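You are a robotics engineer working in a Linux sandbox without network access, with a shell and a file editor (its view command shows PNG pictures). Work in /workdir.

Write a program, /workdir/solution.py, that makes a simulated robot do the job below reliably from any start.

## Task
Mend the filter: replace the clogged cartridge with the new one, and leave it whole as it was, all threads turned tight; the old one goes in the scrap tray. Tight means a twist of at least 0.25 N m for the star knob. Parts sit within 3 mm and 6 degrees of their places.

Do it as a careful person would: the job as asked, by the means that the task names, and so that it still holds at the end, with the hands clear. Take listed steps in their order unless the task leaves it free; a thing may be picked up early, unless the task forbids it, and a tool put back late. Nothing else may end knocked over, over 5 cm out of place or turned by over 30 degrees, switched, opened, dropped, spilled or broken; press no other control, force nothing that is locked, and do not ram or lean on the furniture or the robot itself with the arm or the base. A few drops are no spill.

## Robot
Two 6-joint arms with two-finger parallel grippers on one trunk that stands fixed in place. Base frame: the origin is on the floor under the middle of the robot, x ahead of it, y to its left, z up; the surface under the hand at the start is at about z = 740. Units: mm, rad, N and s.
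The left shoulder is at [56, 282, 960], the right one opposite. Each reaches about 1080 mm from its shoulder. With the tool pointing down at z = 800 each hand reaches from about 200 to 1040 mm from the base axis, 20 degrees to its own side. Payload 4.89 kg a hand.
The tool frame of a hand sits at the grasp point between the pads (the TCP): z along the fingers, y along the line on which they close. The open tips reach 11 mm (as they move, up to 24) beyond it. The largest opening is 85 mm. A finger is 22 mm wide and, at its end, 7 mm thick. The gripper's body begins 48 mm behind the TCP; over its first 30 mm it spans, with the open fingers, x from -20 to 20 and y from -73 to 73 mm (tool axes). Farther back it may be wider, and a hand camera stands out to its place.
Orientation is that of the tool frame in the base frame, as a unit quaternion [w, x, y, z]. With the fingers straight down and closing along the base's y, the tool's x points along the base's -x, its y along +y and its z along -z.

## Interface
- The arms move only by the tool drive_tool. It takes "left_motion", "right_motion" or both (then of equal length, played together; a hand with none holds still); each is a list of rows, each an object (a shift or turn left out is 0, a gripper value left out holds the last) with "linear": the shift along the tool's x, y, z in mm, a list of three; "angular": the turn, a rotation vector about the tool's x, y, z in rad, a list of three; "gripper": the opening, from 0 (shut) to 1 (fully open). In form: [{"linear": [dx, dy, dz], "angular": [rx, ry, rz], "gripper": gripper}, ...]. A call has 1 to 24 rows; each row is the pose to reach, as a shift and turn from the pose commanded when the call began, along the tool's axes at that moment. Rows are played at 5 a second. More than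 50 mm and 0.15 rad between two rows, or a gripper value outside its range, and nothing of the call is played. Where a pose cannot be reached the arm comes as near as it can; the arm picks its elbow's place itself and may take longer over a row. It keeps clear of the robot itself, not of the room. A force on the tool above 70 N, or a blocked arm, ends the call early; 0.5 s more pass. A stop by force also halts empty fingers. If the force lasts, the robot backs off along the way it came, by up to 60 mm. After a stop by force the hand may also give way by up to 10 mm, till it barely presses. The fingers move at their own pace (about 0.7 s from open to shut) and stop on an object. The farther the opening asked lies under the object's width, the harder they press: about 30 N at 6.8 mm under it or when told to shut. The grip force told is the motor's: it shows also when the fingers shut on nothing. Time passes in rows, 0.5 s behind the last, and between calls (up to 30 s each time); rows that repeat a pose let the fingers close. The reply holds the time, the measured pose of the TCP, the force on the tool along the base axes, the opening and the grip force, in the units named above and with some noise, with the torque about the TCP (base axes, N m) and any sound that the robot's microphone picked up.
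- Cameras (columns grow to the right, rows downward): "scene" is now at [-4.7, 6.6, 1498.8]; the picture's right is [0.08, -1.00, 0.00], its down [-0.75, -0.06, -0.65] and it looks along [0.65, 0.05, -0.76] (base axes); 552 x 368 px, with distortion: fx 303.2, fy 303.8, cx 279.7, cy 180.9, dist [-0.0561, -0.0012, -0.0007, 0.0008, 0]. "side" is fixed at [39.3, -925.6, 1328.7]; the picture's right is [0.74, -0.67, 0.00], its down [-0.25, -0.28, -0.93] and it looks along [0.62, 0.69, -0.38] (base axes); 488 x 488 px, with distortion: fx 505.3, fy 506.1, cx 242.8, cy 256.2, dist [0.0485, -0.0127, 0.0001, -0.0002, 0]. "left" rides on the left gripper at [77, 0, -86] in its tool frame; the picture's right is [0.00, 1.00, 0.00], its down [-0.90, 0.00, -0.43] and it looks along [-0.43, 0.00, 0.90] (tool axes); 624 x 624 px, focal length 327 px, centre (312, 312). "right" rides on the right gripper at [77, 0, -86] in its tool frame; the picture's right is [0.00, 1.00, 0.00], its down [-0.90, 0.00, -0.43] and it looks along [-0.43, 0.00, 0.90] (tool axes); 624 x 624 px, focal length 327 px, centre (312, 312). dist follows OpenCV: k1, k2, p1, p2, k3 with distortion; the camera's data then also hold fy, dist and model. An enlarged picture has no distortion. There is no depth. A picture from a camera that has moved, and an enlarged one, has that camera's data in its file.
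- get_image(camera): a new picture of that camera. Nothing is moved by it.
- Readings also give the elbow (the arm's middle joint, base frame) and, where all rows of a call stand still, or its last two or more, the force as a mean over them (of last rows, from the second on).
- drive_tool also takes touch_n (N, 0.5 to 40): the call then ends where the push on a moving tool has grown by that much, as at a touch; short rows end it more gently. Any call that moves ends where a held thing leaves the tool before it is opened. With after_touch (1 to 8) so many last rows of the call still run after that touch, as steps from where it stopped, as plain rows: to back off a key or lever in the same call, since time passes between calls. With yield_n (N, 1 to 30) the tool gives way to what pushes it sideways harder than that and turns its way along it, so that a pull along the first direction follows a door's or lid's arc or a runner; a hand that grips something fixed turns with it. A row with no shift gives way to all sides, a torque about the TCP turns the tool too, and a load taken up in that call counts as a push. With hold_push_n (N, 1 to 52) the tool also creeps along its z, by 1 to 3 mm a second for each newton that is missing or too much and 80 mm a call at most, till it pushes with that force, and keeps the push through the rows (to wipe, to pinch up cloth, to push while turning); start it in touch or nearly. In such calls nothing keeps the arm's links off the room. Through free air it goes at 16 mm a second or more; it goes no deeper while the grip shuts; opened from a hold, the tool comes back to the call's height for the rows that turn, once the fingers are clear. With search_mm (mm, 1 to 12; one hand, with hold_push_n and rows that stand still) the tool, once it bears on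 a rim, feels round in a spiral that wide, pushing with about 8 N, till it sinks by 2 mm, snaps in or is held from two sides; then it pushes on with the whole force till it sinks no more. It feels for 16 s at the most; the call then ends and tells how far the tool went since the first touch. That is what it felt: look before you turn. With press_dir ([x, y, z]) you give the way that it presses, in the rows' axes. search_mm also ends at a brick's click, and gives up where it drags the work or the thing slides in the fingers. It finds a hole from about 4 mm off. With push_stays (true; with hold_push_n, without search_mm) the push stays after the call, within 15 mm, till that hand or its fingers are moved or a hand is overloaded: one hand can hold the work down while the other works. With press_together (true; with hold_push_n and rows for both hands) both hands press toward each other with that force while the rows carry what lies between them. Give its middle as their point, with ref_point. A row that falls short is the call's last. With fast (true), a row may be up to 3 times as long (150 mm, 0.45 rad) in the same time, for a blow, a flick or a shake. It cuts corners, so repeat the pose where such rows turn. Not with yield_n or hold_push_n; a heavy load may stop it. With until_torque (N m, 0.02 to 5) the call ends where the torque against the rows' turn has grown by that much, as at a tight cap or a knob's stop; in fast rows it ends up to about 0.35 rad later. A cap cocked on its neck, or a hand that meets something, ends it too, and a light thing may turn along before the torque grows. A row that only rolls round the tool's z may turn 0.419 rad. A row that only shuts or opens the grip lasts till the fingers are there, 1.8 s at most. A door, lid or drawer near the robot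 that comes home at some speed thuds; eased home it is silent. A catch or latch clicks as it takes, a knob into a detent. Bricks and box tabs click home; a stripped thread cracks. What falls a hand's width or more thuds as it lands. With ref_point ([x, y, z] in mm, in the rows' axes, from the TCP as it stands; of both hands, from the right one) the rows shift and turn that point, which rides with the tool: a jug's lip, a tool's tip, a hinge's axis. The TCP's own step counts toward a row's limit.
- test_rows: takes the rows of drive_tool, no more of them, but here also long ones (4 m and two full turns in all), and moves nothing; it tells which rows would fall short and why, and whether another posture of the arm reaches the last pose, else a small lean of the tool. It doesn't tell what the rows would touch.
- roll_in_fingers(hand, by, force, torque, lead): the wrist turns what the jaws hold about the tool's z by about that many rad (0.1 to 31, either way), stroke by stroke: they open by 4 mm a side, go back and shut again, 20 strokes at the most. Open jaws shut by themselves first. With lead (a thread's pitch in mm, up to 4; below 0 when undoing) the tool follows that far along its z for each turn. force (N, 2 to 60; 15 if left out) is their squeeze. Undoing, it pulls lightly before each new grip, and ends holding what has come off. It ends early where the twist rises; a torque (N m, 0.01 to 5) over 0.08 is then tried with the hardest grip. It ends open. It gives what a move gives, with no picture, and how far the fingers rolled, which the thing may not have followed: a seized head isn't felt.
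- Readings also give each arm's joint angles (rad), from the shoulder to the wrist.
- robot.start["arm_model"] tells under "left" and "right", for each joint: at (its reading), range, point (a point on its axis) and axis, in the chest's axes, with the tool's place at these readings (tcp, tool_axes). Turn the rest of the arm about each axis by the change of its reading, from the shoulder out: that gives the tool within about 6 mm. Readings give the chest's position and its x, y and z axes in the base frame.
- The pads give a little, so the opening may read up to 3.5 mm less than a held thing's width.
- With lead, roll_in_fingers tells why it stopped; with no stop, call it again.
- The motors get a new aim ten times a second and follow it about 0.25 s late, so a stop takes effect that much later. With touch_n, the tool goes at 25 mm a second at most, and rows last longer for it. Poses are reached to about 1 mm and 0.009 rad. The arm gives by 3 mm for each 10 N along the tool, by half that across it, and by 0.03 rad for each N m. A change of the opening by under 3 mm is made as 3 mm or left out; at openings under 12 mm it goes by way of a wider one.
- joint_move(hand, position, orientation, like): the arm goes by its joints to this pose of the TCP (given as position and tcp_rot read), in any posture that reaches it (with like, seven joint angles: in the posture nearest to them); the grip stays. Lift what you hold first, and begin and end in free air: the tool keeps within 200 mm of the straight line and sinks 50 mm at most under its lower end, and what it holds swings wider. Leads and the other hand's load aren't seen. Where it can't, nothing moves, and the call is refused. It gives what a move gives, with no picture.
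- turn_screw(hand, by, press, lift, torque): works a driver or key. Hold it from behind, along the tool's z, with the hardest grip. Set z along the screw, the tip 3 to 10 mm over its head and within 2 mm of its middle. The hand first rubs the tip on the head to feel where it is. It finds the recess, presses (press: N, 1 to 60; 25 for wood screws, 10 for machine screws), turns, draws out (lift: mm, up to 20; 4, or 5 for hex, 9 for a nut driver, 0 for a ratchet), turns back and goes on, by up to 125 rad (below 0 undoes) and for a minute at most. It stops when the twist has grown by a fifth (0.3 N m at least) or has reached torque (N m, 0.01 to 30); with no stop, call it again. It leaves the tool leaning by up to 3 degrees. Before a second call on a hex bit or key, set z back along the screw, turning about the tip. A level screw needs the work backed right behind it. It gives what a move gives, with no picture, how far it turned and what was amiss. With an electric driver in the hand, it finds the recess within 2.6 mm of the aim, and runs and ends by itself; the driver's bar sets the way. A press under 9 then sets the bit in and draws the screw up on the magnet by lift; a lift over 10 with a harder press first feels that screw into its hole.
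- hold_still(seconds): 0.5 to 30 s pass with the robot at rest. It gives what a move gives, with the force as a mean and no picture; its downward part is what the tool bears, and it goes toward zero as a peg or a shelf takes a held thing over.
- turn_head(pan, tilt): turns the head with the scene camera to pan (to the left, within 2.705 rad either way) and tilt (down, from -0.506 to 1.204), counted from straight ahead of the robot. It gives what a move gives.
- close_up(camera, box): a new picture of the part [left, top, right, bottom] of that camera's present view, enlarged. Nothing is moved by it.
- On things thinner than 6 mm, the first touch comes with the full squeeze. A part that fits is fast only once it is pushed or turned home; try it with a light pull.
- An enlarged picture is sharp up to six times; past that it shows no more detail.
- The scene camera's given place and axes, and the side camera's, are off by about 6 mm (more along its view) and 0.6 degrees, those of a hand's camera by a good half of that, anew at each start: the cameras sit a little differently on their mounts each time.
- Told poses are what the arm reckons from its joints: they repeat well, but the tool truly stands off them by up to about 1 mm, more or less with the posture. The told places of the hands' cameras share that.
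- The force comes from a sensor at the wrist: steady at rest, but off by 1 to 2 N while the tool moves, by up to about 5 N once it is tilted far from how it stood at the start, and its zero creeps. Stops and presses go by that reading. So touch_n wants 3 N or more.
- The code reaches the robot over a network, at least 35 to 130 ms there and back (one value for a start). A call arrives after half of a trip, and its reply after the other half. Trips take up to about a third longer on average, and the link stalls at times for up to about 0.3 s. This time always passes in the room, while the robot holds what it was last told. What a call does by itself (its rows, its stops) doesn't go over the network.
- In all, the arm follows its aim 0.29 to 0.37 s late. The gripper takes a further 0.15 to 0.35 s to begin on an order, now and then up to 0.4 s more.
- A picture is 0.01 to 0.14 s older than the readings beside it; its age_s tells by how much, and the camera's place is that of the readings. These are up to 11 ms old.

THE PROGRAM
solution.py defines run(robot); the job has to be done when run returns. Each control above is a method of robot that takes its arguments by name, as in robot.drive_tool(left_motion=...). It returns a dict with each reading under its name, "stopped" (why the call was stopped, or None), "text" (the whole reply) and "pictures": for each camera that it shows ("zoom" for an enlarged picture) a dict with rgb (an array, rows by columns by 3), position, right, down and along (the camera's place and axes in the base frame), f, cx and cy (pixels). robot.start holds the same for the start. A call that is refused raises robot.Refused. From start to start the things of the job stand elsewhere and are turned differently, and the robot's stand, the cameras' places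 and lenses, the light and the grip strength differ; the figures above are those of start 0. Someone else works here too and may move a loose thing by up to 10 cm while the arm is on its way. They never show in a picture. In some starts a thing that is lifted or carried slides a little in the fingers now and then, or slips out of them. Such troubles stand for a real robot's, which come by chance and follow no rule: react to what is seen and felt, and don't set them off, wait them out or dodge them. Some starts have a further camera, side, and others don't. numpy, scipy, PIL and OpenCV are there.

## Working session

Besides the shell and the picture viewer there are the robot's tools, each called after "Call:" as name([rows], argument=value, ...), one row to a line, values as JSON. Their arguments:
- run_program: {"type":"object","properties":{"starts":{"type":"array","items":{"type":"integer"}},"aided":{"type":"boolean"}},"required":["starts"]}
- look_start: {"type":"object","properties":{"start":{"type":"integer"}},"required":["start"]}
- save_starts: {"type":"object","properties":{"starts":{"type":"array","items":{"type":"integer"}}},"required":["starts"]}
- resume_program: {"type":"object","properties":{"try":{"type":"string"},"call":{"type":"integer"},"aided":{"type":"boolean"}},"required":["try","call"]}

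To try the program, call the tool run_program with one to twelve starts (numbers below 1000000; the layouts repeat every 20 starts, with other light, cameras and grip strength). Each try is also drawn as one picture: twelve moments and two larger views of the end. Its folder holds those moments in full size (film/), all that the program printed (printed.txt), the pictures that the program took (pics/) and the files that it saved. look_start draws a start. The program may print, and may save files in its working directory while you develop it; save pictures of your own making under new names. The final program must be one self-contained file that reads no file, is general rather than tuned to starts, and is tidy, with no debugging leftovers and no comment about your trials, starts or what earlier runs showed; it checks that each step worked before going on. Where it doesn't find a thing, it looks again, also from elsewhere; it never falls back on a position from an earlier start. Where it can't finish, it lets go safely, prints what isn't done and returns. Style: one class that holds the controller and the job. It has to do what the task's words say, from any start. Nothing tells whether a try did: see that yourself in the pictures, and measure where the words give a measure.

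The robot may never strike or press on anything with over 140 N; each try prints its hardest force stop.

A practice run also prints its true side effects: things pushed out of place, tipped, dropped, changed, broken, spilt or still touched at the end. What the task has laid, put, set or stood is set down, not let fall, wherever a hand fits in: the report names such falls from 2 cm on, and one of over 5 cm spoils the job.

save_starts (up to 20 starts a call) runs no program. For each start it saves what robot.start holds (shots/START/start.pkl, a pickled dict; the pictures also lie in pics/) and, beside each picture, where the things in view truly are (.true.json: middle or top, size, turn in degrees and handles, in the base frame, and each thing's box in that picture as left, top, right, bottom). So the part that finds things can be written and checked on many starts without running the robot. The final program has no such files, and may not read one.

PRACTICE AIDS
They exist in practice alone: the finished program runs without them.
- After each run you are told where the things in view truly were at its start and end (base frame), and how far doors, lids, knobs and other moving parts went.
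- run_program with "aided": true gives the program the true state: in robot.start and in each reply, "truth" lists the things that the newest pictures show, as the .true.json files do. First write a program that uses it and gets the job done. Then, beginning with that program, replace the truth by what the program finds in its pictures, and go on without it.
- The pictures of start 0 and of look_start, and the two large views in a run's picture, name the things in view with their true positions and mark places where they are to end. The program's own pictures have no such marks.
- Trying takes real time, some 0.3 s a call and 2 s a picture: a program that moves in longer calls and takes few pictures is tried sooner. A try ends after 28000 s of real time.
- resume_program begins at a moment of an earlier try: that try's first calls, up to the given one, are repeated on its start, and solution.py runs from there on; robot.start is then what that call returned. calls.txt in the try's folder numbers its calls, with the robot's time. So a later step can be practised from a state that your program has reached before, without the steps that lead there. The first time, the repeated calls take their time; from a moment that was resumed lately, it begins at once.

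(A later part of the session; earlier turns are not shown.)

```bash
cd /workdir; sed -n 1255,1310p solution.py; ls runs/037_start1020 runs/037_start1011; for s in 1011 1020; do echo == $s; grep -n -B3 -A2 hold_still runs/037_start$s/calls.txt | cut -c1-260; done
```

```text
        self.hand = 'left' if hand == 'right' else 'right'
        self.park()
        self.hand = hand
        if hand in self.bases:
            self.table = self.bases[hand][2, 3]

    def use_for(self, spot):
        """Changes hands if a spot lies far off for the working one."""
        if apart(spot, self.shoulder[self.hand]) > 860 or SIDES[self.hand] * spot[1] < -0.45 * spot[0]:
            self.use(min(SIDES, key=lambda hand: apart(spot, self.shoulder[hand])))

    def park(self):
        side = SIDES[self.hand]
        rest = np.array([420, side * 620, 1150, side * 0.4, 0.0])
        if np.linalg.norm(rest[:3] - self.stance()[:3]) > 20:
            self.travel(rest)

    def open_to(self, width):
        width = min(width, 85.0)
        if abs(self.reading('gripper_width') - width) > 2:
            self.call('drive_tool', **{f'{self.hand}_motion': [{'gripper': width / 85}]})

    def drive(self, rows, **options):
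        motion = [{'linear': row[:3].tolist(), 'angular': row[3:].tolist()} for row in rows]
        return self.call('drive_tool', **{f'{self.hand}_motion': motion}, **options)['stopped']

    def check_hold(self, stop=None):
        part = self.held
        if part and (self.reading('gripper_width') < part.width - 5.5 or 'left the tool' in (stop or '')):
            part.pose, part.fell, self.held = self.tool() @ self.grasp, True, None
            self.lose(part)
            self.open_to(part.width + 16)
            self.call('hold_still', seconds=2)
            self.clear()
            raise RuntimeError(f'the {part.name} slipped out of the jaws')

    def follow(self, stances, **options):
        """Drives the working hand through stances; returns why it stopped early, or None."""
        for first in range(0, len(stances), 22):
            poses = [tool_pose(np.asarray(stance, float)) for stance in stances[first:first + 22]]
            stop = self.drive([difference(self.aim[self.hand], pose) for pose in poses], **options)
            error, creeps = difference(poses[-1], self.tool()), 'hold_push_n' in options
            off, force = np.linalg.norm(error[:3]), np.linalg.norm(self.reading('contact_force'))
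            if not (stop or creeps) and off > 2.5 and force > 9:
                self.drive([error])
                stop = 'the hand is held up'
            elif not (stop or creeps) and (off > 6 or np.linalg.norm(error[3:]) > 0.06):
                stop = 'the arm fell short'
                self.balked[self.hand].append(stances[-1])
            trust = 1.0 if stop else 0.0 if options else 0.3
            self.aim[self.hand] = poses[-1] @ frame(trust * error[:3], turn(trust * error[3:]))
            if creeps:
                self.aim[self.hand][2, 3] = self.tool()[2, 3]
            self.check_hold(stop)
            if stop:
                return stop
runs/037_start1011:
calls.txt
film
film.png
pics
printed.txt
solution.py

runs/037_start1020:
calls.txt
film
film.png
pics
printed.txt
solution.py
== 1011
66-66 357.6 s drive_tool
67-67 362.9 s drive_tool
68-68 364.6 s drive_tool
69:69 367.1 s hold_still
70-70 372.4 s drive_tool
71-71 374.3 s drive_tool
== 1020
94-94 399.4 s drive_tool
95-95 402.6 s drive_tool
96-96 404.1 s drive_tool
97:97 406.7 s hold_still
98-98 408.1 s drive_tool
99-99 411.6 s drive_tool
--
152-152 514.0 s drive_tool
153-153 515.7 s drive_tool
154-154 517.3 s drive_tool
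155:155 519.9 s hold_still
156-156 521.5 s drive_tool
157-157 524.9 s drive_tool
```

View /workdir/runs/037_start1020/film.png

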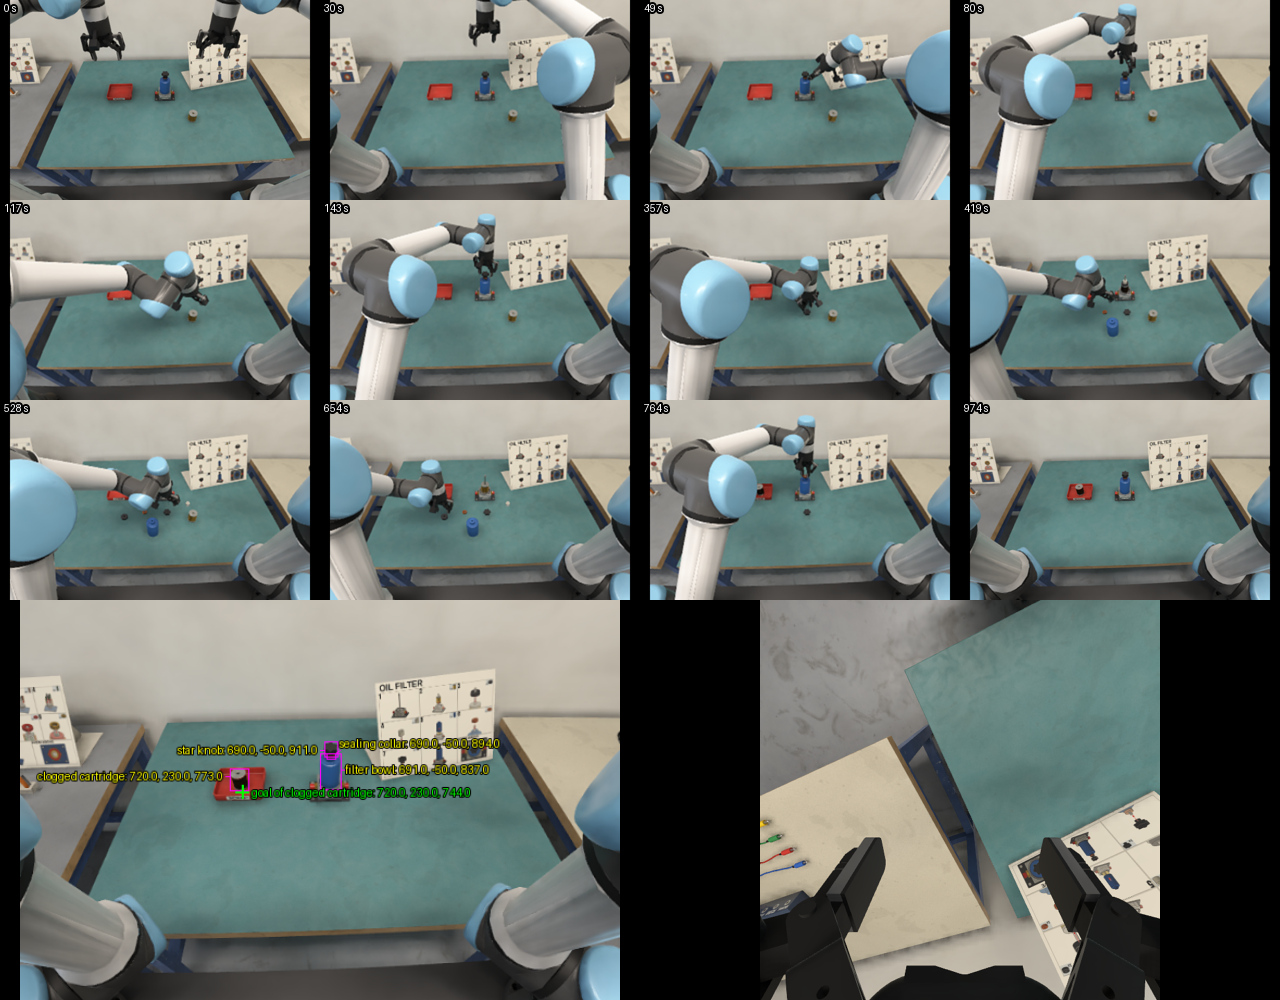

